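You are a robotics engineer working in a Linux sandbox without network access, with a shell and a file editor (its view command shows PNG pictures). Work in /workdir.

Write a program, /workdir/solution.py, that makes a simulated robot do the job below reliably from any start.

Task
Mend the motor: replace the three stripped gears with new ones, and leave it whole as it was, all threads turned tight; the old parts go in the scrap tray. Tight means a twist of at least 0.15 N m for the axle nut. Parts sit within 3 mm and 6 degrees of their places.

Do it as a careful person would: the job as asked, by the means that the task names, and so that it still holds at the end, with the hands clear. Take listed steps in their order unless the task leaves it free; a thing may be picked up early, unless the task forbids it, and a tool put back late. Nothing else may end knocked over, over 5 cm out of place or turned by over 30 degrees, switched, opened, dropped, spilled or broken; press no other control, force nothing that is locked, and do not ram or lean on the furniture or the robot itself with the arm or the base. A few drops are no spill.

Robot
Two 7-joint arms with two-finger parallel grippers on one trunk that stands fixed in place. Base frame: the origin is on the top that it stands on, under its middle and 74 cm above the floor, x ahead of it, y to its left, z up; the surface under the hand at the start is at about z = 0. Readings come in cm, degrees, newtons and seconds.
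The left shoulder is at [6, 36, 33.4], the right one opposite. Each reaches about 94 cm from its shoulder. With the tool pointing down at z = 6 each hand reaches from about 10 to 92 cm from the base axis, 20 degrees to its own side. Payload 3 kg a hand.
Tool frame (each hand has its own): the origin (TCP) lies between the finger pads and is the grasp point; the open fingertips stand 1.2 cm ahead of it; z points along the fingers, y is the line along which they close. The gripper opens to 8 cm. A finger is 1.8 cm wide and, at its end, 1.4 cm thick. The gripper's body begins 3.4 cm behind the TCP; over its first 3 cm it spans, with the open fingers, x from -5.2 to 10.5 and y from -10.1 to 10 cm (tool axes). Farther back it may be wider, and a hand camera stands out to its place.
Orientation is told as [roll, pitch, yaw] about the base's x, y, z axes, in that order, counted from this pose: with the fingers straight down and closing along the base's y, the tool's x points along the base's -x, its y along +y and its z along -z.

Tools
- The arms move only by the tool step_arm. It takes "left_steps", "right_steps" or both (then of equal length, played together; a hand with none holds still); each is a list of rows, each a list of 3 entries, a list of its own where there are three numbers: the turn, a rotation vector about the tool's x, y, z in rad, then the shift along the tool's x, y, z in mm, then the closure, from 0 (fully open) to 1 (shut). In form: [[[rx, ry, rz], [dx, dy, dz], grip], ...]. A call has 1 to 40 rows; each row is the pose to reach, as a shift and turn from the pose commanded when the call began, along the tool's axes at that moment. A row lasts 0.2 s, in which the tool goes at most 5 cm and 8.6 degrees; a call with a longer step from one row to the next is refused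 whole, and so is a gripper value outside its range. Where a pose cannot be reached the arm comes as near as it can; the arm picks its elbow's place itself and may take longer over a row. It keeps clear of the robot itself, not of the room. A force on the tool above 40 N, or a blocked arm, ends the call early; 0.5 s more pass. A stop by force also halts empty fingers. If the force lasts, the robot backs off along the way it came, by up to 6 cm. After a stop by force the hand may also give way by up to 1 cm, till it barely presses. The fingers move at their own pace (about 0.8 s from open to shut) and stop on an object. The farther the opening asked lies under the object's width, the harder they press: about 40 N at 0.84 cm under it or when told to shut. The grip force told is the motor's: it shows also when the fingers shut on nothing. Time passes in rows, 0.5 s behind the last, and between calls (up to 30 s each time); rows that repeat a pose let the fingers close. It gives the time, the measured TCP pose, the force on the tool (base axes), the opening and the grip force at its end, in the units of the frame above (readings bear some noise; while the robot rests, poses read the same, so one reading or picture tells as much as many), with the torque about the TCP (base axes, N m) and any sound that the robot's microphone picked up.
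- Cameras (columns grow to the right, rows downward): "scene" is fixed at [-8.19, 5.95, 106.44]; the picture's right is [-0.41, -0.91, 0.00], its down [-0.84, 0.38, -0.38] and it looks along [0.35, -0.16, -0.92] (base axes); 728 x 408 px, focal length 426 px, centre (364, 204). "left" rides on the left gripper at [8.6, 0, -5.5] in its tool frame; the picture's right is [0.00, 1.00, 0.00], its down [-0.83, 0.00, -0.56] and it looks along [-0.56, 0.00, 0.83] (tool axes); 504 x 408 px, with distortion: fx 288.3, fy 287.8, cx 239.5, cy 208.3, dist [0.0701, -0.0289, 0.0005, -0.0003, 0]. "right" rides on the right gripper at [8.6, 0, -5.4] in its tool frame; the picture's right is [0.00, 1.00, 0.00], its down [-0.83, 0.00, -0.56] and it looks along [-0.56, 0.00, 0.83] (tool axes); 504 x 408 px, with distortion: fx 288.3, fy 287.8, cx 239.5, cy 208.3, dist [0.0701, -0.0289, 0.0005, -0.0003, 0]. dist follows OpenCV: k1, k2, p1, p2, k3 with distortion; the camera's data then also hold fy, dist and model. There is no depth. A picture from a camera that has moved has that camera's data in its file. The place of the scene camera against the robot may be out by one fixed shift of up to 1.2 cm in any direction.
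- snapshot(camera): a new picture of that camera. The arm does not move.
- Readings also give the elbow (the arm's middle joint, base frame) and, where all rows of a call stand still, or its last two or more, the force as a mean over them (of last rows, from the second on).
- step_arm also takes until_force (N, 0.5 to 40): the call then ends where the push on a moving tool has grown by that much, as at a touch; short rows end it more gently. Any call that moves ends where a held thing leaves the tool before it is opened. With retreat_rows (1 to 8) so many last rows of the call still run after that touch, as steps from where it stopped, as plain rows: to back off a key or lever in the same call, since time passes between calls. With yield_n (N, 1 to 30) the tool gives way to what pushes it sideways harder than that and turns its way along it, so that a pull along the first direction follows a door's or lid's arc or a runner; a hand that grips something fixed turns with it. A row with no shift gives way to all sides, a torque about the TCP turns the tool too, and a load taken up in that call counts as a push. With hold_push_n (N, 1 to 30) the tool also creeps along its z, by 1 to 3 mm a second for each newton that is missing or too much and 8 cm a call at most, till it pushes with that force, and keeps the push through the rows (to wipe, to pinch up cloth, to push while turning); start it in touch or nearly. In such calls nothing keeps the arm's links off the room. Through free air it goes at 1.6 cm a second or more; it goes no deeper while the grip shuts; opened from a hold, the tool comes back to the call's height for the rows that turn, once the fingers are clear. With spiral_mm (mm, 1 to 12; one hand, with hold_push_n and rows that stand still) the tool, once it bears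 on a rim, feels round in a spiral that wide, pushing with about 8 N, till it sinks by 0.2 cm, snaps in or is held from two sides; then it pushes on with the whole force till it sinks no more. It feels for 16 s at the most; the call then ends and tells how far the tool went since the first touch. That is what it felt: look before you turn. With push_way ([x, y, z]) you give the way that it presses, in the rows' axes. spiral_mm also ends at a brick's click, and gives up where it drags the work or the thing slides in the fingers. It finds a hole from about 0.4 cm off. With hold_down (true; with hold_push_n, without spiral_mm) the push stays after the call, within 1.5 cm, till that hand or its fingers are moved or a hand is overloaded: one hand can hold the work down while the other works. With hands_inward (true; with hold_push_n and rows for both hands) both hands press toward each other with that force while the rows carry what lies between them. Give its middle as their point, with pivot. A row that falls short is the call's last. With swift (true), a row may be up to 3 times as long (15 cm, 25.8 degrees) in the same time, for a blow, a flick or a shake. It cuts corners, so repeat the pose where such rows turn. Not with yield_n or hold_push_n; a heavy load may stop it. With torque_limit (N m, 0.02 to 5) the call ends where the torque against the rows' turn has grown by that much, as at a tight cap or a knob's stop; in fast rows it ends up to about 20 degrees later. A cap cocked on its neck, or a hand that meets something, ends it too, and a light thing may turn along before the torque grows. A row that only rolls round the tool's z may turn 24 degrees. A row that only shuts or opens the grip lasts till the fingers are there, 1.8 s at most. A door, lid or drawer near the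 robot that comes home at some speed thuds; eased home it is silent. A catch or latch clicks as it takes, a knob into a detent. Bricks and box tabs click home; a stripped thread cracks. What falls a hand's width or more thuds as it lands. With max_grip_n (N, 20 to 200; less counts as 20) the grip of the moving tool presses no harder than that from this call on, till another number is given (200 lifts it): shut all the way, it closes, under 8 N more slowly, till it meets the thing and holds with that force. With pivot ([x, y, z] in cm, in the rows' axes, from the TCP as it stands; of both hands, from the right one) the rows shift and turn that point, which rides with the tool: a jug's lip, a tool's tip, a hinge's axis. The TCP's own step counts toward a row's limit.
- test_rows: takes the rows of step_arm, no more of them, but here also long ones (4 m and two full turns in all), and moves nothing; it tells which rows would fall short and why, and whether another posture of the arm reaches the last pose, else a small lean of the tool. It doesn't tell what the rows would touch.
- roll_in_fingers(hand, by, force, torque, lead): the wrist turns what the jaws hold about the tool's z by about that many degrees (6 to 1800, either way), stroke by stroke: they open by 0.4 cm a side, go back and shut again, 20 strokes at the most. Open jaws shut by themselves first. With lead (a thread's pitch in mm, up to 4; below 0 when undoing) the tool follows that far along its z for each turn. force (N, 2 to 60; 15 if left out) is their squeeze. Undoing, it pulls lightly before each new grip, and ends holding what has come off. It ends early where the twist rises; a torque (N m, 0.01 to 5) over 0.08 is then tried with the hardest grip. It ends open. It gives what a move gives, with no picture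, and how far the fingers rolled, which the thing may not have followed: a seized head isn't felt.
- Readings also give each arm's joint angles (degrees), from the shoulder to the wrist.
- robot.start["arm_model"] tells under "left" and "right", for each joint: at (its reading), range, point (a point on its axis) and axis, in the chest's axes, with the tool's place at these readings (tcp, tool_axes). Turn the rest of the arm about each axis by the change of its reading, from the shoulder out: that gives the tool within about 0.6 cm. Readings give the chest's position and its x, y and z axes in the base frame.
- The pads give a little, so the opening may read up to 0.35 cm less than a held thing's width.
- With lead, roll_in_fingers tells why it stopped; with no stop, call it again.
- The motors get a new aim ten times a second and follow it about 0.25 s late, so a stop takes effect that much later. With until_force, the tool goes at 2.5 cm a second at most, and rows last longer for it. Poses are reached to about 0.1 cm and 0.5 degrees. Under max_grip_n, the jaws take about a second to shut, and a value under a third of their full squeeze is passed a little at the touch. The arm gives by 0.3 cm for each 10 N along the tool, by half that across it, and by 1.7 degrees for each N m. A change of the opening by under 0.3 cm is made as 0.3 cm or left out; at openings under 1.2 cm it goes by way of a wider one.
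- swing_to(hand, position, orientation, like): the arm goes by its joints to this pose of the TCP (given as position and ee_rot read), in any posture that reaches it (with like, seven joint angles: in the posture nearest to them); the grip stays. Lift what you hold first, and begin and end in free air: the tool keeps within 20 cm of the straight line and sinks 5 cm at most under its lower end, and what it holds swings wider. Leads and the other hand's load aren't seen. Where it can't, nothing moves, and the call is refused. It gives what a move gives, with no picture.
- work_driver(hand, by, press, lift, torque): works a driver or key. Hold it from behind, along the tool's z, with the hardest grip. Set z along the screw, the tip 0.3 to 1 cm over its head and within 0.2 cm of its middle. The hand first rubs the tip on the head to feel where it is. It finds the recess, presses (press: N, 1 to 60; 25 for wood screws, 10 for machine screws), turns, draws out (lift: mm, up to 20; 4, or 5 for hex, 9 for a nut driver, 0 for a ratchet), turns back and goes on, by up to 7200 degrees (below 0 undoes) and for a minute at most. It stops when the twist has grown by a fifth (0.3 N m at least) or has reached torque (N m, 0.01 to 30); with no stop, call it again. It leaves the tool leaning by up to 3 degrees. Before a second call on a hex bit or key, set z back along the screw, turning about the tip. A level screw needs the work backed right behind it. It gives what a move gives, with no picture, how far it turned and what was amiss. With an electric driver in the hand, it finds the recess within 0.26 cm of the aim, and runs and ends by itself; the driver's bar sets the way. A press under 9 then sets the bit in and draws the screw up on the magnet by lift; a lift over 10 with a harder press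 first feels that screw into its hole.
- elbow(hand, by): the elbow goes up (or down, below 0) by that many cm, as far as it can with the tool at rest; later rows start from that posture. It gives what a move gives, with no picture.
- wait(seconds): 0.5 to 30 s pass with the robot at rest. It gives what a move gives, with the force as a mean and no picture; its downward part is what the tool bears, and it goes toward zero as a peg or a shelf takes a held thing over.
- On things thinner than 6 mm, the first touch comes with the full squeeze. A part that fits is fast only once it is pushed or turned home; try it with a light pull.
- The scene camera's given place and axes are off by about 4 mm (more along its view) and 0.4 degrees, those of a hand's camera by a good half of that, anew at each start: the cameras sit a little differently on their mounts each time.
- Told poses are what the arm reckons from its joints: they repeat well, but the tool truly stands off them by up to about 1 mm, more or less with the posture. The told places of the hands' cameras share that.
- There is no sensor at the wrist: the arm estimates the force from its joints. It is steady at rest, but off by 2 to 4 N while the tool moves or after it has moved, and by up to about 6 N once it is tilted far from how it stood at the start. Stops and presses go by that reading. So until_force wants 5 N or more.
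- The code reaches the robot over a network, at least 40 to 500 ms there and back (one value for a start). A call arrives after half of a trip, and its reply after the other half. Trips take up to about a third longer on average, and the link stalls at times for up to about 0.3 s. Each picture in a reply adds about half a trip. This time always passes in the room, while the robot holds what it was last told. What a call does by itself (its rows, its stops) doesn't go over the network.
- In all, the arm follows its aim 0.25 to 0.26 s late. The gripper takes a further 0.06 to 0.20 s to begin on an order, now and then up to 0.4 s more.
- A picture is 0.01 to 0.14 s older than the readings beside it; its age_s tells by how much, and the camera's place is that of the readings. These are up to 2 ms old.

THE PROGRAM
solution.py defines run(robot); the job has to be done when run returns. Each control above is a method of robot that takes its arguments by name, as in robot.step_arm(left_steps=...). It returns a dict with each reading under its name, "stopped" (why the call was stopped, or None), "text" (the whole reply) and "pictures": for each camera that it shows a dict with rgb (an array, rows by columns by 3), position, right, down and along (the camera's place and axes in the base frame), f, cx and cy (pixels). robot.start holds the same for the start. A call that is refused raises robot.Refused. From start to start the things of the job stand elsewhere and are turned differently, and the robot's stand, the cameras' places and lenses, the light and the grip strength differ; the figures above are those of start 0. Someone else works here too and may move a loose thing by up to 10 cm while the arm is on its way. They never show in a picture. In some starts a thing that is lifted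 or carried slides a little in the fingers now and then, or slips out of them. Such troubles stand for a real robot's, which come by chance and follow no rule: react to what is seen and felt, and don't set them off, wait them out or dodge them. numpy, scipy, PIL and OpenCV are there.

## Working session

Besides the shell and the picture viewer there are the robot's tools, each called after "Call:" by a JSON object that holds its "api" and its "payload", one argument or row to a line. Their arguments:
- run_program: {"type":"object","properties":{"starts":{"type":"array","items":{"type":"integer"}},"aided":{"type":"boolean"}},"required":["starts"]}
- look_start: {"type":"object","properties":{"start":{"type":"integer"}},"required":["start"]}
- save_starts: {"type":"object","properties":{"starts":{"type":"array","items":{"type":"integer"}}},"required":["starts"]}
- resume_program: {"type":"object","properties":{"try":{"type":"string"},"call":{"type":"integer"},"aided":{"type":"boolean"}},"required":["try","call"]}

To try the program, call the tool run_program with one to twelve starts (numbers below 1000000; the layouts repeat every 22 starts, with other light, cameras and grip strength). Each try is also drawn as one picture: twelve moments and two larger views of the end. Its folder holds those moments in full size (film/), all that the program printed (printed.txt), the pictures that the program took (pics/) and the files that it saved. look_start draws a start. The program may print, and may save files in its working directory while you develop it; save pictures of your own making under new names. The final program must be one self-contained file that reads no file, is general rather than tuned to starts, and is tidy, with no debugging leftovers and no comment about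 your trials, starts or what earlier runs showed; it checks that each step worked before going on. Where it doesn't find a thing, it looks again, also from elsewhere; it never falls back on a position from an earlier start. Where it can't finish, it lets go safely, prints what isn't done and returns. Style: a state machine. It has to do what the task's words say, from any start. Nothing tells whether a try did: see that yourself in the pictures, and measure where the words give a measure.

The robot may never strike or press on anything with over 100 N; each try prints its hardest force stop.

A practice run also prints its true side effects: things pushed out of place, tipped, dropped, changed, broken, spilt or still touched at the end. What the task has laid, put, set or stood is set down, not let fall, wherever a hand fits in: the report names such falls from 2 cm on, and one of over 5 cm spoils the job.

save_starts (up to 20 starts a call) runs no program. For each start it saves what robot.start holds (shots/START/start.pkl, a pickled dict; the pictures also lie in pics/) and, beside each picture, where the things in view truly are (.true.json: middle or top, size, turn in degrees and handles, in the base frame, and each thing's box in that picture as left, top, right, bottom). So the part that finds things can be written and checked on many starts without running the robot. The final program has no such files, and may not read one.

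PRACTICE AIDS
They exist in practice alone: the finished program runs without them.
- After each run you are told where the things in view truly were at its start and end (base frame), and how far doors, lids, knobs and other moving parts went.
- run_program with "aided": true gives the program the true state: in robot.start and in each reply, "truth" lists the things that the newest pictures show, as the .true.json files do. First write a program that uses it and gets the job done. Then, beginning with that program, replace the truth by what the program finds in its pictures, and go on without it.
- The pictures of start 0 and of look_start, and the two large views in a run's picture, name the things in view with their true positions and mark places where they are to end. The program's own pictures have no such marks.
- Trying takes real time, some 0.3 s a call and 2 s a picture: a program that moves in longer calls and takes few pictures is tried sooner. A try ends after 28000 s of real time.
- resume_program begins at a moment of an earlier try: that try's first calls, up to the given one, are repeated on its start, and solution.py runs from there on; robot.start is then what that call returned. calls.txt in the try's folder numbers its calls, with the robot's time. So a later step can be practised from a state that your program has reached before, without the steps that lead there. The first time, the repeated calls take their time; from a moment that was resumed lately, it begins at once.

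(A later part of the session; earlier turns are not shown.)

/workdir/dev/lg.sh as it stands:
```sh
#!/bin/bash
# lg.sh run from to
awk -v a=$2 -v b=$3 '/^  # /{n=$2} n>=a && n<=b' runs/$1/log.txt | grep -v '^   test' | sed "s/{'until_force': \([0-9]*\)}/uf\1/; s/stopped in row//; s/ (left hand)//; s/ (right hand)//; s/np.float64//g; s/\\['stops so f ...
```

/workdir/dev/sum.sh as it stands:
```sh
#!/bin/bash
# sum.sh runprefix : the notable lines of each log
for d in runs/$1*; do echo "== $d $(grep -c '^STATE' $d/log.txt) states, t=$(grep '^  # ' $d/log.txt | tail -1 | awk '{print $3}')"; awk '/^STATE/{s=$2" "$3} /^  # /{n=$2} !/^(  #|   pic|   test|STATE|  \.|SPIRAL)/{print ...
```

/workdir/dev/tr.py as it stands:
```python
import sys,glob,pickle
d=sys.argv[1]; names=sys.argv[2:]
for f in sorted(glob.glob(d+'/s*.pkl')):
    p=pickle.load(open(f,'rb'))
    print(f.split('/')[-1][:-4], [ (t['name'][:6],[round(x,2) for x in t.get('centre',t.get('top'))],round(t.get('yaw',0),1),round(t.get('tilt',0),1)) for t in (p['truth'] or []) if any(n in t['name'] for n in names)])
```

```bash
cd /workdir && cat src/b_arm.py
```

```text
# ---------------------------------------------------------------- the arms

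TOOL_AXES = np.array([-1.0, 1.0, -1.0])
SIDES = {'left': 1, 'right': -1}
SHOULDERS = {name: np.array([6.0, 36.0 * side]) for name, side in SIDES.items()}
SHOULDER_HEIGHT, FOREARM_BULGE = 33.4, 8.8
SPANS = (22.0, 68.5)        # the range between shoulder and wrist, less the bulge
WRIST = np.array([0.0, 0.0, 20.7])
FULL_OPENING = 8.0


class Arm:
    """One arm. Every move is reckoned from the measured pose, which takes out its lag."""

    def __init__(self, robot, name):
        self.robot, self.name = robot, name
        self.side, self.shoulder = SIDES[name], SHOULDERS[name]
        self.read(robot.start)
        self.opening = self.width
        self.camera_place = carried(np.linalg.inv(frame(self.pose)), np.array(robot.start['pictures'][name]['position']))
        self.mount = np.zeros(6)    # how the camera truly sits, seen from its told place

    def read(self, reply):
        def reading(key):
            return np.array(reply[f'{self.name}_{key}'], float)
        self.pose, self.joints = np.r_[reading('position'), reading('ee_rot')], reading('joint angles')
        wrist_yaw = bearing(self.pose[:2] - self.shoulder) + self.side * self.joints[6]
        self.pose[5] = wrist_yaw + wrap(self.pose[5] - wrist_yaw)
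        self.width, self.squeeze = reading('grip_width'), reading('grip_force')
        return reply

    def easy_yaw(self, xy):
        """The yaw at which the wrist is in the middle of its range there."""
        return bearing(xy[:2] - self.shoulder) - 40 * self.side

    def yaws(self, xy, near, period=360.0):
        """The yaws, whole periods from the given one, that the wrist can take there."""
        middle = self.easy_yaw(xy)
        first = middle + wrap(near - middle, period)
        steps = np.arange(-(360 // period), 360 // period + 1)
        return [yaw for yaw in first + period * steps if abs(yaw - middle) < 170]

    def drawn_in(self, pose):
        """The pose, moved toward the shoulder as far as the arm's length asks."""
        wrist = carried(frame(pose), WRIST)
        reach = FOREARM_BULGE + np.sqrt(max(SPANS[1] ** 2 - (wrist[2] - SHOULDER_HEIGHT) ** 2, 0))
        inward = heading(bearing(self.shoulder - wrist[:2]))
        return pose + np.r_[max(distance(wrist, self.shoulder) - reach, 0) * inward, 0, 0, 0, 0]

    def rows(self, poses):
        back = np.linalg.inv(frame(self.pose))
        grip = float(np.clip(1 - self.opening / FULL_OPENING, 0, 1))
        rows, turn = [], np.zeros(3)
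        for pose in poses:
            change = back @ frame(pose)
            before, turn = turn, Rotation.from_matrix(change[:3, :3]).as_rotvec()
            if np.linalg.norm(turn - before) > np.pi:
                turn = turn * (1 - 2 * np.pi / np.linalg.norm(turn))
            rows.append([(turn * TOOL_AXES).tolist(), (10 * change[:3, 3] * TOOL_AXES).tolist(), grip])
        return {f'{self.name}_steps': rows}

    def keeping_hold(self, control, **arguments):
        """Runs a control of the robot and notices if a held part is lost on the way."""
        holding = self.opening == 0 and self.width > 0.6
        reply = self.read(control(**arguments))
        if holding and (self.width < 0.6 or 'left the' in (reply['stopped'] or '')):
            raise Slipped('the part has left the fingers')
        return reply

    def step(self, poses, **options):
        return self.keeping_hold(self.robot.step_arm, **self.rows(poses), **options)

    def can_follow(self, path):
        line = line_through([self.pose, *path], step=100, turn=80)
        return 'every row is in reach' in self.robot.test_rows(**self.rows(line))['text']

    def move(self, *path, step=3.5):
        """Goes through free air."""
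        line = line_through([self.pose, *path], step, turn=7.0)
        for first in range(0, len(line), 22):
            reply = self.step(line[first:first + 22])
            if reply['stopped'] or np.linalg.norm(self.pose[:3] - line[:first + 22][-1][:3]) > 1:
                raise Setback(reply['stopped'] or 'a pose is out of reach')

    def feel_to(self, pose, step=0.15, force=7):
        """Goes slowly till the pose is reached or the hand meets something. True at a touch."""
        step = max(step, np.linalg.norm(pose[:3] - self.pose[:3]) / 36)
        return bool(self.step(line_through([self.pose, pose], step, turn=1.5), until_force=force)['stopped'])

    def feel_round(self, width_mm):
        """Presses down lightly and circles till what the hand holds sinks."""
        down = -frame(self.pose)[2, :3] * TOOL_AXES
        self.step([self.pose] * 3, hold_push_n=8, spiral_mm=width_mm, push_way=down.tolist())

    def set_opening(self, opening):
        self.opening = opening
        self.step([self.pose])

    def roll(self, by, **options):
        lead = THREAD_PITCH_MM if by > 0 else -THREAD_PITCH_MM
        reply = self.read(self.robot.roll_in_fingers(hand=self.name, by=by, force=30, lead=lead, **options))
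        self.opening = 0 if self.squeeze > 5 else self.width
        return reply['stopped'] or ''

    def unwind(self):
        """Turns the wrist to the middle of its range."""
        self.move(pose_at(self.pose, self.pose[2], self.easy_yaw(self.pose)))

    def swing_to(self, pose, joints):
        self.keeping_hold(self.robot.swing_to, hand=self.name, position=pose[:3].tolist(),
                          orientation=wrap(pose[3:]).tolist(), like=joints)

    @property
    def twist(self):
        """How far the upper arm has rolled out of the posture with the elbow at the top."""
        return abs(self.joints[2])

    def raise_elbow(self):
        self.keeping_hold(self.robot.elbow, hand=self.name, by=15)

    def untwist(self):
        """Swings the arm, high over the table, into a posture with all its joints far from their ends."""
        self.step(line_through([self.pose, self.drawn_in(at_height(self.pose, max(self.pose[2], 42)))], step=2.5, turn=7))
        if self.pose[2] < 24:
            raise Setback('the arm does not get clear of the table')
        spot = self.shoulder + 42 * heading(-35 * self.side)
        self.swing_to(pose_at(spot, 46, self.easy_yaw(spot)), [35, -15, 0, 115, 0, 80, -40])

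    def rest(self):
        """Goes up and outward, where it leaves the whole table to the other arm."""
        self.move(at_height(self.pose, max(self.pose[2], 45)))
        self.swing_to(np.array([39, 41 * self.side, 60, -12 * self.side, 0, 0]), [20, -35, -22, 108, 0, 107, 0])


# ---------------------------------------------------------------- clearance

def hand_points(opening):
    """Points on the outside of the fingers, the gripper's body, its camera and the wrist."""
    def block(xs, ys, zs):
        return np.stack(np.meshgrid(xs, ys, zs), -1).reshape(-1, 3)
    both = np.array([-1, 1])
    around = heading(np.arange(0, 360, 45))
    return np.vstack([
        block([-0.9, 0, 0.9], np.outer(opening / 2 + np.array([0, 0.7, 1.4]), both), [-1.2]),
        block(1.0 * both, (opening / 2 + 1.7) * both, [0.7]),
        block(1.1 * both, (opening / 2 + 2.8) * both, [2.4]),
        block(2.2 * both, np.linspace(-10.1, 10.1, 9), [3.4, 10]),
        block([5.2], 1.7 * both, [4.5, 9]),
        block([-10.5, -8, -5], 2.3 * both, [3.6, 9]),
        *[np.c_[6.5 * around, np.full(8, z)] for z in (12, 19, 26)]])


def table_top(points):
    return points[..., 2] + 3


def post(xy, radius, top):
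    return lambda points: np.maximum(distance(points, xy) - radius, points[..., 2] - top)


def tray_walls(pose):
    def gap(points):
        along, across, z = local(pose, points)
        outside = np.maximum(abs(along) - TRAY_SIZE[0] / 2, abs(across) - TRAY_SIZE[1] / 2)
        return np.maximum(abs(outside + 0.2) - 0.3, z - TRAY_RIM)
    return gap


def board_slab(pegs):
    pose = pose_at(np.mean(pegs, 0), 0, bearing(pegs[-1] - pegs[0]))

    def gap(points):
        along, across, z = local(pose, points)
        return np.max([abs(along) - BOARD_SIZE[0] / 2, abs(across) - BOARD_SIZE[1] / 2, 5 * (z - BOARD_TOP + 0.2)], 0)
    return gap


def leaflet_wedge(pose):
    def gap(points):
        depth, across, z = local(pose, points)
        face = (z - LEAFLET_SLOPE * depth) / np.hypot(1, LEAFLET_SLOPE)
        return np.max([face, abs(across) - LEAFLET_WIDTH / 2, depth - LEAFLET_DEPTH, z - LEAFLET_HEIGHT], 0)
    return gap


def riding(points, poses):
    """Where points that ride with the hand are at each of the poses."""
    turns = Rotation.from_euler('xyz', poses[:, 3:], degrees=True).as_matrix()
    return np.einsum('nij,kj->nki', turns, points) + poses[:, None, :3]


def forearm_points(arm, poses):
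    """Points on the forearm's lower end, which bulges out to the right of the way the arm reaches."""
    wrists = riding(WRIST[None], poses)
    offsets = np.stack(np.meshgrid([-14, -FOREARM_BULGE, -4], [-13, -6, 4], [-5.5, 3]), -1).reshape(-1, 3)
    return riding(offsets, np.c_[wrists[:, 0], np.zeros((len(poses), 2)), bearing(wrists[:, 0, :2] - arm.shoulder)])


def cramp(arm, poses):
    """By how much the wrist comes nearer to its own shoulder, or goes farther from it, than suits the elbow."""
    wrists = riding(WRIST[None], np.atleast_2d(poses))[:, 0]
    span = np.hypot(distance(wrists, arm.shoulder) - FOREARM_BULGE, wrists[:, 2] - SHOULDER_HEIGHT)
    return max(0.0, SPANS[0] - span.min(), span.max() - SPANS[1])
```

```bash
cd /workdir && dev/sum.sh 035 150 | head -190
```

```text
== runs/035_start220 40 states, t=1061.9
  [44 set_aside axle] CHAOS drop
  [47 set_aside axle] set_aside: the part has left the fingers
  [60 search axle] FOUND [16.73 -4.94 11.45  0.    0.   68.04]
  [115 set_aside hub] CHAOS drop
  [118 set_aside hub] set_aside: the part has left the fingers
  [145 search hub] FOUND [ 53.76  19.35   1.67  17.53  -2.69 112.64]
  [152 grasp hub] grasp: the part has left the fingers
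  [348 search hub] search: hub shell not found
  [535 search hub] search: hub shell not found
  [537 withdraw hub] Not done: set_aside hub shell, set_aside retaining plate, scrap stripped gear, scrap stripped gear, scrap stripped gear, fit new 
  [537 withdraw hub] real seconds 1537
== runs/035_start221 127 states, t=935.5
  [65 set_aside spacer] CHAOS drop
  [68 set_aside spacer] set_aside: the part has left the fingers
  [83 search spacer] FOUND [ 18.16  -3.83  11.51   0.     0.   179.93]
  [344 fit spacer] CHAOS drop
  [347 fit spacer] fit: the part has left the fingers
  [360 search spacer] FOUND [50.99 35.8   0.    0.    0.    0.02]
  [413 finish ] The motor is mended.
  [413 finish ] real seconds 1392
== runs/035_start222 152 states, t=1304.0
  [199 fit new] CHAOS drop
  [202 fit new] fit: the part has left the fingers
  [213 search new] FOUND in motor [ 11.73  -7.78   8.93  -0.     0.   178.84]
  [223 carry new] TUMBLED IN HAND 0.3369240295867866 [11.81 -7.86 18.48 21.1   1.6  72.08]
  [291 fit new] CHAOS drop
  [294 fit new] fit: the part has left the fingers
  [308 search new] FOUND [ 23.5  -32.12   1.67   0.     0.   107.42]
  [315 grasp new] grasp: the fingers do not get down to the part
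  [331 search new] FOUND [ 23.48 -32.12   1.56   0.     0.   107.29]
  [338 grasp new] grasp: the fingers do not get down to the part
  [375 search new] FOUND [ 23.53 -32.13   1.68   0.     0.     0.74]
  [382 grasp new] grasp: the fingers do not get down to the part
  [398 search new] FOUND [ 23.5  -32.15   1.62   0.     0.    13.96]
  [548 finish ] The motor is mended.
  [548 finish ] real seconds 1940
== runs/035_start223 29 states, t=892.5
  [85 set_aside hub] CHAOS drop
  [88 set_aside hub] set_aside: the part has left the fingers
  [241 search hub] search: hub shell not found
  [400 search hub] search: hub shell not found
  [402 withdraw hub] Not done: set_aside hub shell, set_aside retaining plate, scrap stripped gear, scrap stripped gear, scrap stripped gear, fit new 
  [402 withdraw hub] real seconds 1285
== runs/035_start224 22 states, t=1699.8
  [41 lift axle] CHAOS drop
  [43 lift axle] lift: the part has left the fingers
  [48 search axle] FOUND in motor [14.96  1.94 15.3   0.02  0.06 10.77]
  [63 set_aside axle] set_aside: the part has left the fingers
  [412 search axle] search: axle nut not found
  [764 search axle] search: axle nut not found
  [765 withdraw axle] Not done: set_aside axle nut, set_aside spacer, set_aside hub shell, set_aside retaining plate, scrap stripped gear, scrap strip
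  [765 withdraw axle] real seconds 2517
== runs/035_start225 150 states, t=1128.8
  [41 lift axle] CHAOS drop
  [43 lift axle] lift: the part has left the fingers
  [48 search axle] FOUND in motor [14.99 -7.97 15.29 -0.01 -0.05 27.98]
  [104 set_aside hub] CHAOS drop
  [107 set_aside hub] set_aside: the part has left the fingers
  [117 search hub] FOUND [37.48 22.32  0.    0.    0.   62.77]
  [151 set_aside retaining] CHAOS drop
  [155 set_aside retaining] set_aside: the part has left the fingers
  [159 search retaining] FOUND in motor [14.99 -7.98  9.62 -0.    0.01 60.04]
  [194 scrap stripped] CHAOS drop
  [197 scrap stripped] scrap: the part has left the fingers
  [212 search stripped] FOUND [ 23.45   9.15   1.7   35.98  17.27 158.15]
  [226 scrap stripped] TRAY MOVED [ 23.05  19.93  -0.    -0.01   0.02 -87.73]
  [230 scrap stripped] TRAY MOVED [ 23.1   17.26  -0.01  -0.01   0.05 -87.67]
  [392 fit spacer] CHAOS drop
  [395 fit spacer] fit: the part has left the fingers
  [407 search spacer] FOUND [  46.84   34.58    0.      0.      0.   -108.11]
  [459 finish ] RECHECK [ 23.21   9.91   1.69  35.95  17.25 158.26]
  [469 search stripped] FOUND [ 23.35   9.22   1.63  32.51  11.59 153.93]
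  [471 finish ] The motor is mended.
  [471 finish ] real seconds 1723
== runs/035_start226 158 states, t=1349.4
  [85 set_aside hub] CHAOS drop
  [88 set_aside hub] set_aside: the part has left the fingers
  [99 search hub] FOUND [ 42.93  27.     0.     0.     0.   116.63]
  [155 lift stripped] CHAOS drop
  [157 lift stripped] lift: the part has left the fingers
  [164 search stripped] FOUND in motor [ 11.64  -8.04   8.28  -0.     0.   179.95]
  [264 fit new] CHAOS drop
  [267 fit new] fit: the part has left the fingers
  [273 search new] FOUND in motor [ 16.69 -11.02   8.26  -0.    -0.   299.1 ]
  [287 fit new] CHAOS drop
  [289 fit new] fit: the part has left the fingers
  [318 search new] FOUND [ 24.41 -14.69   0.     0.     0.    12.76]
  [379 fit retaining] CHAOS drop
  [382 fit retaining] fit: the part has left the fingers
  [404 search retaining] FOUND [62.86 33.91  0.    0.    0.    3.59]
  [434 lift retaining] lift: the part has left the fingers
  [446 search retaining] FOUND [55.9  44.13  0.    0.    0.   29.41]
  [492 fit hub] CAUGHT hub shell [-0.02  0.02  3.21 -0.01 -0.24  0.07]
  [548 finish ] The motor is mended.
  [548 finish ] real seconds 2008
== runs/035_start227 164 states, t=1535.3
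  [267 fit retaining] CHAOS drop
  [270 fit retaining] fit: the part has left the fingers
  [282 search retaining] FOUND [56.37 39.28  0.4  -7.08  4.05 24.91]
  [296 set_aside retaining] TUMBLED IN HAND 0.2015815615717202 [ 51.69  52.27   6.44 -17.38  14.53 -74.87]
  [296 set_aside retaining] set_aside: the part is not seen in the fingers
  [300 carry retaining] TUMBLED IN HAND 0.2883659965882332 [ 51.83  51.9    7.67 -11.42 -23.16 180.89]
  [320 search retaining] FOUND [ 54.17  47.44   0.     0.     0.   -34.31]
  [375 fit hub] CHAOS drop
  [379 fit hub] fit: the part has left the fingers
  [489 search hub] FOUND [31.12 19.24  1.24 11.13 -2.87 63.41]
  [558 reach_for_loose_part axle] MOVED axle nut [38.09 24.03 -0.    0.    0.   -5.17] [ 38.83  27.82  -0.     0.     0.   -14.58]
  [568 fit axle] CHAOS drop
  [572 fit axle] fit: the part has left the fingers
  [582 search axle] FOUND [ 39.03  27.79   0.     0.     0.   102.23]
  [612 finish ] RECHECK [15.53 15.96  0.4   0.   -0.   -5.24]
  [624 search stripped] FOUND [14.67 15.94  0.36  0.    0.   -1.56]
  [627 finish ] RECHECK [20.15 13.81  0.4  -0.   -0.   -2.81]
  [636 search stripped] FOUND [ 19.44  14.17   0.44   0.     0.   120.76]
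  [638 finish ] The motor is mended.
  [638 finish ] real seconds 2123
== runs/035_start228 60 states, t=1946.4
  [40 lift axle] CHAOS drop
  [42 lift axle] lift: the part has left the fingers
  [47 search axle] FOUND in motor [15.    2.03 15.33  0.05 -0.01  8.47]
  [100 set_aside hub] CHAOS drop
  [103 set_aside hub] set_aside: the part has left the fingers
  [108 search hub] FOUND in motor [15.02  2.01  4.98 -0.    0.02  5.24]
  [165 scrap stripped] CHAOS drop
  [169 scrap stripped] scrap: the part has left the fingers
  [504 search stripped] search: stripped gear not found
  [850 search stripped] search: stripped gear not found
  [852 withdraw stripped] Not done: scrap stripped gear, scrap stripped gear, scrap stripped gear, fit new gear, fit new gear, fit new gear, fit retai
  [852 withdraw stripped] real seconds 2370
== runs/035_start229 149 states, t=1067.5
  [65 set_aside spacer] CHAOS drop
  [68 set_aside spacer] set_aside: the part has left the fingers
  [78 search spacer] FOUND [40.37 28.94  0.    0.    0.    0.  ]
  [196 scrap stripped] CHAOS drop
  [200 scrap stripped] scrap: the part has left the fingers
  [213 search stripped] FOUND [  18.31   15.39    0.69    0.      0.   -177.03]
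  [229 fit new] CHAOS drop
  [232 fit new] fit: the part has left the fingers
  [239 search new] FOUND in motor [ 11.74  -8.03   9.66   0.    -0.   184.72]
  [249 carry new] TUMBLED IN HAND 0.2447510604079659 [10.99 -7.9  18.07 39.57 -2.06 91.63]
  [254 set_aside new] TUMBLED IN HAND 0.7055272247969473 [  64.62   27.52    6.8    27.38    7.22 -138.63]
  [418 fit spacer] CHAOS drop
  [420 fit spacer] fit: the part has left the fingers
  [432 search spacer] FOUND [ 23.85   3.59   0.04   0.     0.   143.85]
  [451 fit spacer] CAUGHT spacer [-0.03  0.01  0.98 -0.1  -0.11 -0.3 ]
  [486 finish ] The motor is mended.
  [486 finish ] real seconds 1655
== runs/035_start230 131 states, t=1131.9
  [317 fit retaining] CAUGHT retaining plate [ 0.02 -0.06  4.33  0.    0.1   0.26]
  [334 fit hub] CHAOS drop
  [338 fit hub] fit: the part has left the fingers
  [348 search hub] FOUND [ 39.94 -20.21   0.     0.     0.   -39.8 ]
  [410 fit axle] CHAOS drop
  [412 fit axle] fit: the part has left the fingers
  [424 search axle] FOUND [ 23.33  -3.82   1.66   0.     0.   166.02]
  [430 grasp axle] grasp: the fingers do not get down to the part
  [445 search axle] FOUND [ 23.34  -3.86   1.73   0.     0.   -14.03]
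  [476 finish ] The motor is mended.
  [476 finish ] real seconds 1781
== runs/035_start231 82 states, t=2179.0
  [86 set_aside hub] CHAOS drop
  [90 set_aside hub] set_aside: the part has left the fingers
  [103 search hub] FOUND [39.81 28.92  0.03  0.    0.   93.17]
  [143 set_aside retaining] CHAOS drop
  [145 set_aside retaining] set_aside: the part has left the fingers
  [158 search retaining] FOUND [ 42.98  49.52   0.03   0.     0.   152.06]
  [212 scrap stripped] CHAOS drop
  [215 scrap stripped] scrap: the part has left the fingers
  [226 search stripped] FOUND [ 22.16  24.99   0.6    0.     0.   -96.98]
  [264 fit new] CHAOS drop
  [266 fit new] fit: the part has left the fingers
  [711 search new] FOUND [ 48.19  32.04   3.74  89.92 -16.88 175.11]
  [740 search new] search: new gear not found
  [1176 search new] search: new gear not found
  [1178 withdraw new] Not done: fit new gear, fit new gear, fit new gear, fit retaining plate, fit hub shell, fit spacer, fit axle nut
  [1178 withdraw new] real seconds 2806
```

```bash
cd /workdir && dev/lg.sh 035_start224 40 100 190; python dev/tr.py runs/035_start224 nut | head -30; ls runs/035_start224 | grep -v '^s[0-9]' 
```

```text
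  # 40 224.3 r358   [14.99,2.04,19.86] [0.0,1.1,60.3] [0.0,-1.2,-2.6] 1.86 [30.5,-30.6,50.1,162.0,35.6,43.7,109.7]  
  # 41 225.0 r359   [15.04,1.98,20.42] [-0.1,1.1,60.3] [-0.9,0.5,-1.2] 1.86 [30.8,-31.5,49.5,161.7,35.4,44.9,109.7]  
CHAOS drop
  # 43 228.8 r362   [15.05,1.97,20.37] [0.0,0.8,-7.2] [-0.3,1.8,-0.1] 0.0 [41.7,-26.0,37.0,161.9,24.2,42.4,50.1] STOP CHAOS the held thing left the tool 
lift: the part has left the fingers
STATE recover axle nut
   pic s007_recover_axle (call 44)
  # 45 230.0 r364   [15.01,1.97,20.36] [0.0,0.8,-7.2] [-0.3,1.9,-0.1] 3.19 [41.7,-26.0,37.0,161.9,24.2,42.4,50.1]  
STATE search axle nut
  # 46 231.1 r364 elbow {'by': 15} [15.03,1.97,20.39] [0.0,0.8,-7.2] [0.0,2.0,-0.1] 3.19 [49.8,-24.0,28.0,162.2,18.1,41.0,54.6]  
  # 48 235.8 r368   [14.96,1.97,21.17] [0.2,0.1,-119.8] [-1.0,0.8,0.5] 7.98 [67.9,-23.4,8.2,162.6,4.7,40.6,-47.9]  
   pic s008_search_axle (call 49)
FOUND in motor [14.96  1.94 15.3   0.02  0.06 10.77]
STATE next_move axle nut
STATE reach_into_motor axle nut
  # 51 238.2 r371   [14.89,1.9,19.37] [-0.2,-0.1,-120.2] [-0.6,0.0,0.8] 3.15 [68.0,-20.3,8.2,163.4,5.1,36.9,-48.6]  
STATE grasp axle nut
  # 52 239.0 r372   [14.99,2.03,19.02] [0.3,0.1,-119.8] [0.1,-0.7,1.2] 3.15 [67.6,-19.9,8.6,163.7,4.5,36.0,-47.7]  
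  # 53 241.2 r373  uf7 [14.95,1.9,16.89] [-0.1,0.0,-120.1] [-1.7,-0.6,0.5] 3.15 [67.5,-15.8,8.8,164.2,4.6,31.6,-48.1]  
STATE unscrew axle nut
  # 55 250.2 r395 roll_in_fingers {'by': -1080, 'force': 30, 'lead': -1.75} [15.02,2.04,17.44] [0.1,0.0,59.9] [1.0,-0.2,-0.6] 1.86 [33.1,-23.2,47.9,163.0,29.3,36.8,114.3] STOP it has come of
STATE lift axle nut
  # 56 251.8 r397   [15.03,2.05,19.91] [0.1,0.0,59.9] [-0.2,0.8,1.0] 1.86 [28.9,-31.2,51.7,161.4,35.2,45.0,109.6]  
  # 57 252.6 r398   [15.0,2.07,20.44] [0.1,0.0,59.9] [-1.2,1.1,0.5] 1.86 [29.3,-32.1,51.0,161.2,35.1,46.2,109.5]  
  # 58 257.5 r404   [15.04,2.07,20.45] [0.0,-0.1,-87.9] [0.0,1.0,-1.0] 1.86 [54.9,-23.6,22.6,162.8,14.0,39.9,-22.9]  
  # 59 258.9 r405   [15.0,2.05,20.44] [-0.1,0.2,-115.3] [-1.1,-0.4,0.6] 1.86 [59.4,-22.9,17.6,162.8,10.6,39.8,-47.7]  
STATE carry axle nut
   pic s009_carry_axle (call 60)
  . HELD [-0.12  0.01 -1.55 -0.1   0.    0.  ] [-0.05  0.02 -1.55 -0.1   0.   -0.2 ]
STATE set_aside axle nut
  # 61 260.8 r409 elbow {'by': 15} [15.0,2.04,20.45] [-0.1,0.2,-115.2] [-1.1,-0.4,0.6] 1.86 [59.4,-22.9,17.6,162.8,10.6,39.8,-47.7]  
  # 63 266.0 r415   [49.52,31.18,26.36] [-0.4,0.0,-26.5] [0.1,0.8,-0.8] 0.0 [12.6,-13.6,-6.4,144.5,-1.5,49.2,-19.0] STOP  22: the held thing left the tool ['heard: thud']
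set_aside: the part has left the fingers
STATE recover axle nut
   pic s010_recover_axle (call 64)
  # 65 267.2 r417   [49.51,31.17,26.35] [-0.3,0.0,-26.5] [0.0,0.7,-0.5] 3.19 [12.6,-13.6,-6.3,144.5,-1.6,49.1,-19.0]  
  # 66 269.2 r418   [49.56,31.17,42.05] [-0.3,-0.1,-26.6] [-0.9,-0.7,1.8] 3.19 [12.3,-22.0,-5.3,128.4,-1.7,73.5,-18.7]  
  # 67 270.7 r419 swing_to  [40.35,11.91,46.04] [0.1,-0.2,-74.9] [-1.0,1.9,-1.0] 3.19 [34.1,-25.5,0.7,125.8,0.4,79.5,-40.3]  
STATE search axle nut
  # 69 275.3 r422   [49.25,31.67,22.01] [0.0,0.2,-60.0] [-1.7,-0.1,-0.6] 8.02 [21.6,-9.7,-16.0,147.7,-4.2,41.9,-51.1]  
   pic s011_search_axle (call 70)
  # 71 279.2 r429 elbow {'by': 15} [49.24,31.67,21.98] [0.0,0.2,-60.0] [-2.0,-0.1,-0.9] 8.02 [21.6,-9.7,-16.0,147.7,-4.2,41.8,-51.1]  
  # 72 280.1 r429 elbow {'by': 15} [49.24,31.67,21.98] [0.0,0.2,-60.0] [-2.0,-0.1,-0.9] 8.02 [21.6,-9.7,-16.0,147.7,-4.2,41.8,-51.1]  
  # 74 283.2 r433   [49.75,31.71,21.98] [0.3,-0.1,-119.9] [-1.0,-0.1,-0.7] 8.02 [26.4,-9.2,-21.1,147.0,-4.7,41.6,-110.9]  
   pic s012_search_axle (call 75)
  # 76 287.3 r441 elbow {'by': 15} [49.75,31.71,21.98] [0.3,-0.1,-119.8] [-1.1,-0.1,-0.7] 8.02 [26.4,-9.2,-21.1,147.0,-4.7,41.6,-110.8]  
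  # 77 288.3 r442 elbow {'by': 15} [49.75,31.71,21.98] [0.3,-0.1,-119.8] [-1.0,-0.2,-0.7] 8.02 [26.4,-9.2,-21.1,147.0,-4.7,41.6,-110.8]  
  # 79 293.4 r447   [21.93,-10.78,21.43] [-0.1,-0.2,149.7] [-0.1,1.9,1.1] 8.02 [64.8,0.7,6.4,136.8,0.0,42.7,-139.1]  
  # 80 294.7 r448   [22.06,-10.93,8.66] [-0.2,-0.2,149.7] [0.4,0.4,0.5] 8.02 [67.1,17.8,3.7,137.8,-2.7,24.7,-137.3]  
   pic s013_search_axle (call 81)
  # 83 298.0 r453   [21.73,-11.06,8.7] [-0.1,0.1,90.5] [0.1,0.7,0.5] 8.02 [55.8,18.4,14.3,137.8,-10.9,24.6,-190.3]  
   pic s014_search_axle (call 84)
  . EXAMINE [ 21.69 -10.64   2.1 ] 0.2944986525880805 [  22.46  -14.18    1.26  123.01  -40.1  -125.26]
  # 85 303.6 r461 elbow {'by': 15} [21.72,-11.06,8.7] [-0.1,0.1,90.5] [0.1,0.8,0.5] 8.02 [55.8,18.4,14.3,137.8,-10.8,24.6,-190.2]  
  # 87 308.7 r465   [50.89,29.74,30.85] [0.4,-0.1,164.9] [-1.3,-2.0,-0.4] 8.02 [18.8,-14.8,-10.6,138.3,-2.8,56.4,-185.0]  
  # 88 310.5 r467   [56.5,37.91,22.04] [-0.1,-0.1,179.8] [-0.9,0.0,-0.3] 8.02 [13.4,1.9,-15.6,134.4,0.6,43.9,-182.7]  
   pic s015_search_axle (call 89)
  # 90 313.6 r473 elbow {'by': 15} [56.5,37.91,22.03] [-0.1,0.0,179.8] [-0.9,0.1,-0.5] 8.02 [13.4,1.8,-15.6,134.4,0.6,43.8,-182.8]  
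  # 91 314.4 r474 elbow {'by': 15} [56.5,37.91,22.04] [-0.1,0.0,179.8] [-0.8,0.0,-0.6] 8.02 [13.4,1.8,-15.6,134.4,0.6,43.8,-182.8]  
  # 93 317.1 r476   [56.61,19.9,29.92] [-0.2,0.0,179.9] [-0.6,0.6,-0.1] 8.02 [22.0,-0.8,-4.3,124.5,-0.3,56.3,-162.2]  
   pic s016_search_axle (call 94)
  # 96 325.8 r487   [34.3,30.24,23.32] [0.1,24.9,-59.5] [0.2,-1.8,0.4] 8.02 [2.7,-27.7,18.4,159.5,-8.7,66.1,-36.9]  
  # 97 326.6 r487   [34.44,30.23,20.1] [0.0,25.0,-60.0] [0.3,-1.8,0.7] 8.02 [1.9,-23.0,19.2,161.3,-10.3,60.0,-34.8]  
   pic s017_search_axle (call 98)
  # 99 330.1 r493 elbow {'by': 15} [34.42,30.21,20.14] [0.1,24.9,-60.0] [0.4,-1.8,0.8] 8.02 [2.0,-23.2,19.2,161.4,-10.2,59.9,-34.9]  
s000_find_motor_axle [('axle n', [15.0, 2.0, 14.9], -90.0, 0)]
s001_survey_axle [('axle n', [15.0, 2.0, 14.9], -90.0, 0)]
s002_survey_axle [('axle n', [15.0, 2.0, 14.9], -90.0, 0)]
s003_survey_axle [('axle n', [15.0, 2.0, 14.9], -90.0, 0)]
s004_survey_axle [('axle n', [15.0, 2.0, 14.9], -90.0, 0)]
s005_survey_axle [('axle n', [15.0, 2.0, 14.9], -90.0, 0)]
s006_survey_axle [('axle n', [15.0, 2.0, 14.9], -90.0, 0)]
s007_recover_axle [('axle n', [15.0, 2.0, 15.9], -139.0, 0)]
s008_search_axle [('axle n', [15.0, 2.0, 15.9], -139.0, 0)]
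s009_carry_axle [('axle n', [15.1, 2.2, 19.5], -146.0, 0)]
s010_recover_axle [('axle n', [46.1, 25.6, 0.7], -120.0, 6)]
s011_search_axle [('axle n', [46.4, 25.9, 0.6], -120.0, 0)]
s012_search_axle [('axle n', [46.4, 25.9, 0.6], -120.0, 0)]
s013_search_axle [('axle n', [46.4, 25.9, 0.6], -120.0, 0)]
s014_search_axle [('axle n', [46.4, 25.9, 0.6], -120.0, 0)]
s015_search_axle [('axle n', [46.4, 25.9, 0.6], -120.0, 0)]
s016_search_axle [('axle n', [46.4, 25.9, 0.6], -120.0, 0)]
s017_search_axle [('axle n', [46.4, 25.9, 0.6], -120.0, 0)]
s018_search_axle [('axle n', [46.4, 25.9, 0.6], -120.0, 0)]
s019_search_axle [('axle n', [46.4, 25.9, 0.6], -120.0, 0)]
s020_search_axle [('axle n', [46.4, 25.9, 0.6], -120.0, 0)]
s021_search_axle [('axle n', [46.4, 25.9, 0.6], -120.0, 0)]
s022_search_axle [('axle n', [46.4, 25.9, 0.6], -120.0, 0)]
s023_search_axle [('axle n', [46.4, 25.9, 0.6], -120.0, 0)]
s024_search_axle [('axle n', [46.4, 25.9, 0.6], -120.0, 0)]
s025_search_axle [('axle n', [46.4, 25.9, 0.6], -120.0, 0)]
s026_search_axle [('axle n', [46.4, 25.9, 0.6], -120.0, 0)]
s027_search_axle [('axle n', [46.4, 25.9, 0.6], -120.0, 0)]
s028_search_axle [('axle n', [46.4, 25.9, 0.6], -120.0, 0)]
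s029_search_axle [('axle n', [46.4, 25.9, 0.6], -120.0, 0)]
calls.txt
film
film.png
log.txt
pics
printed.txt
solution.pyException ignored on flushing sys.stdout:
BrokenPipeError: [Errno 32] Broken pipe
```

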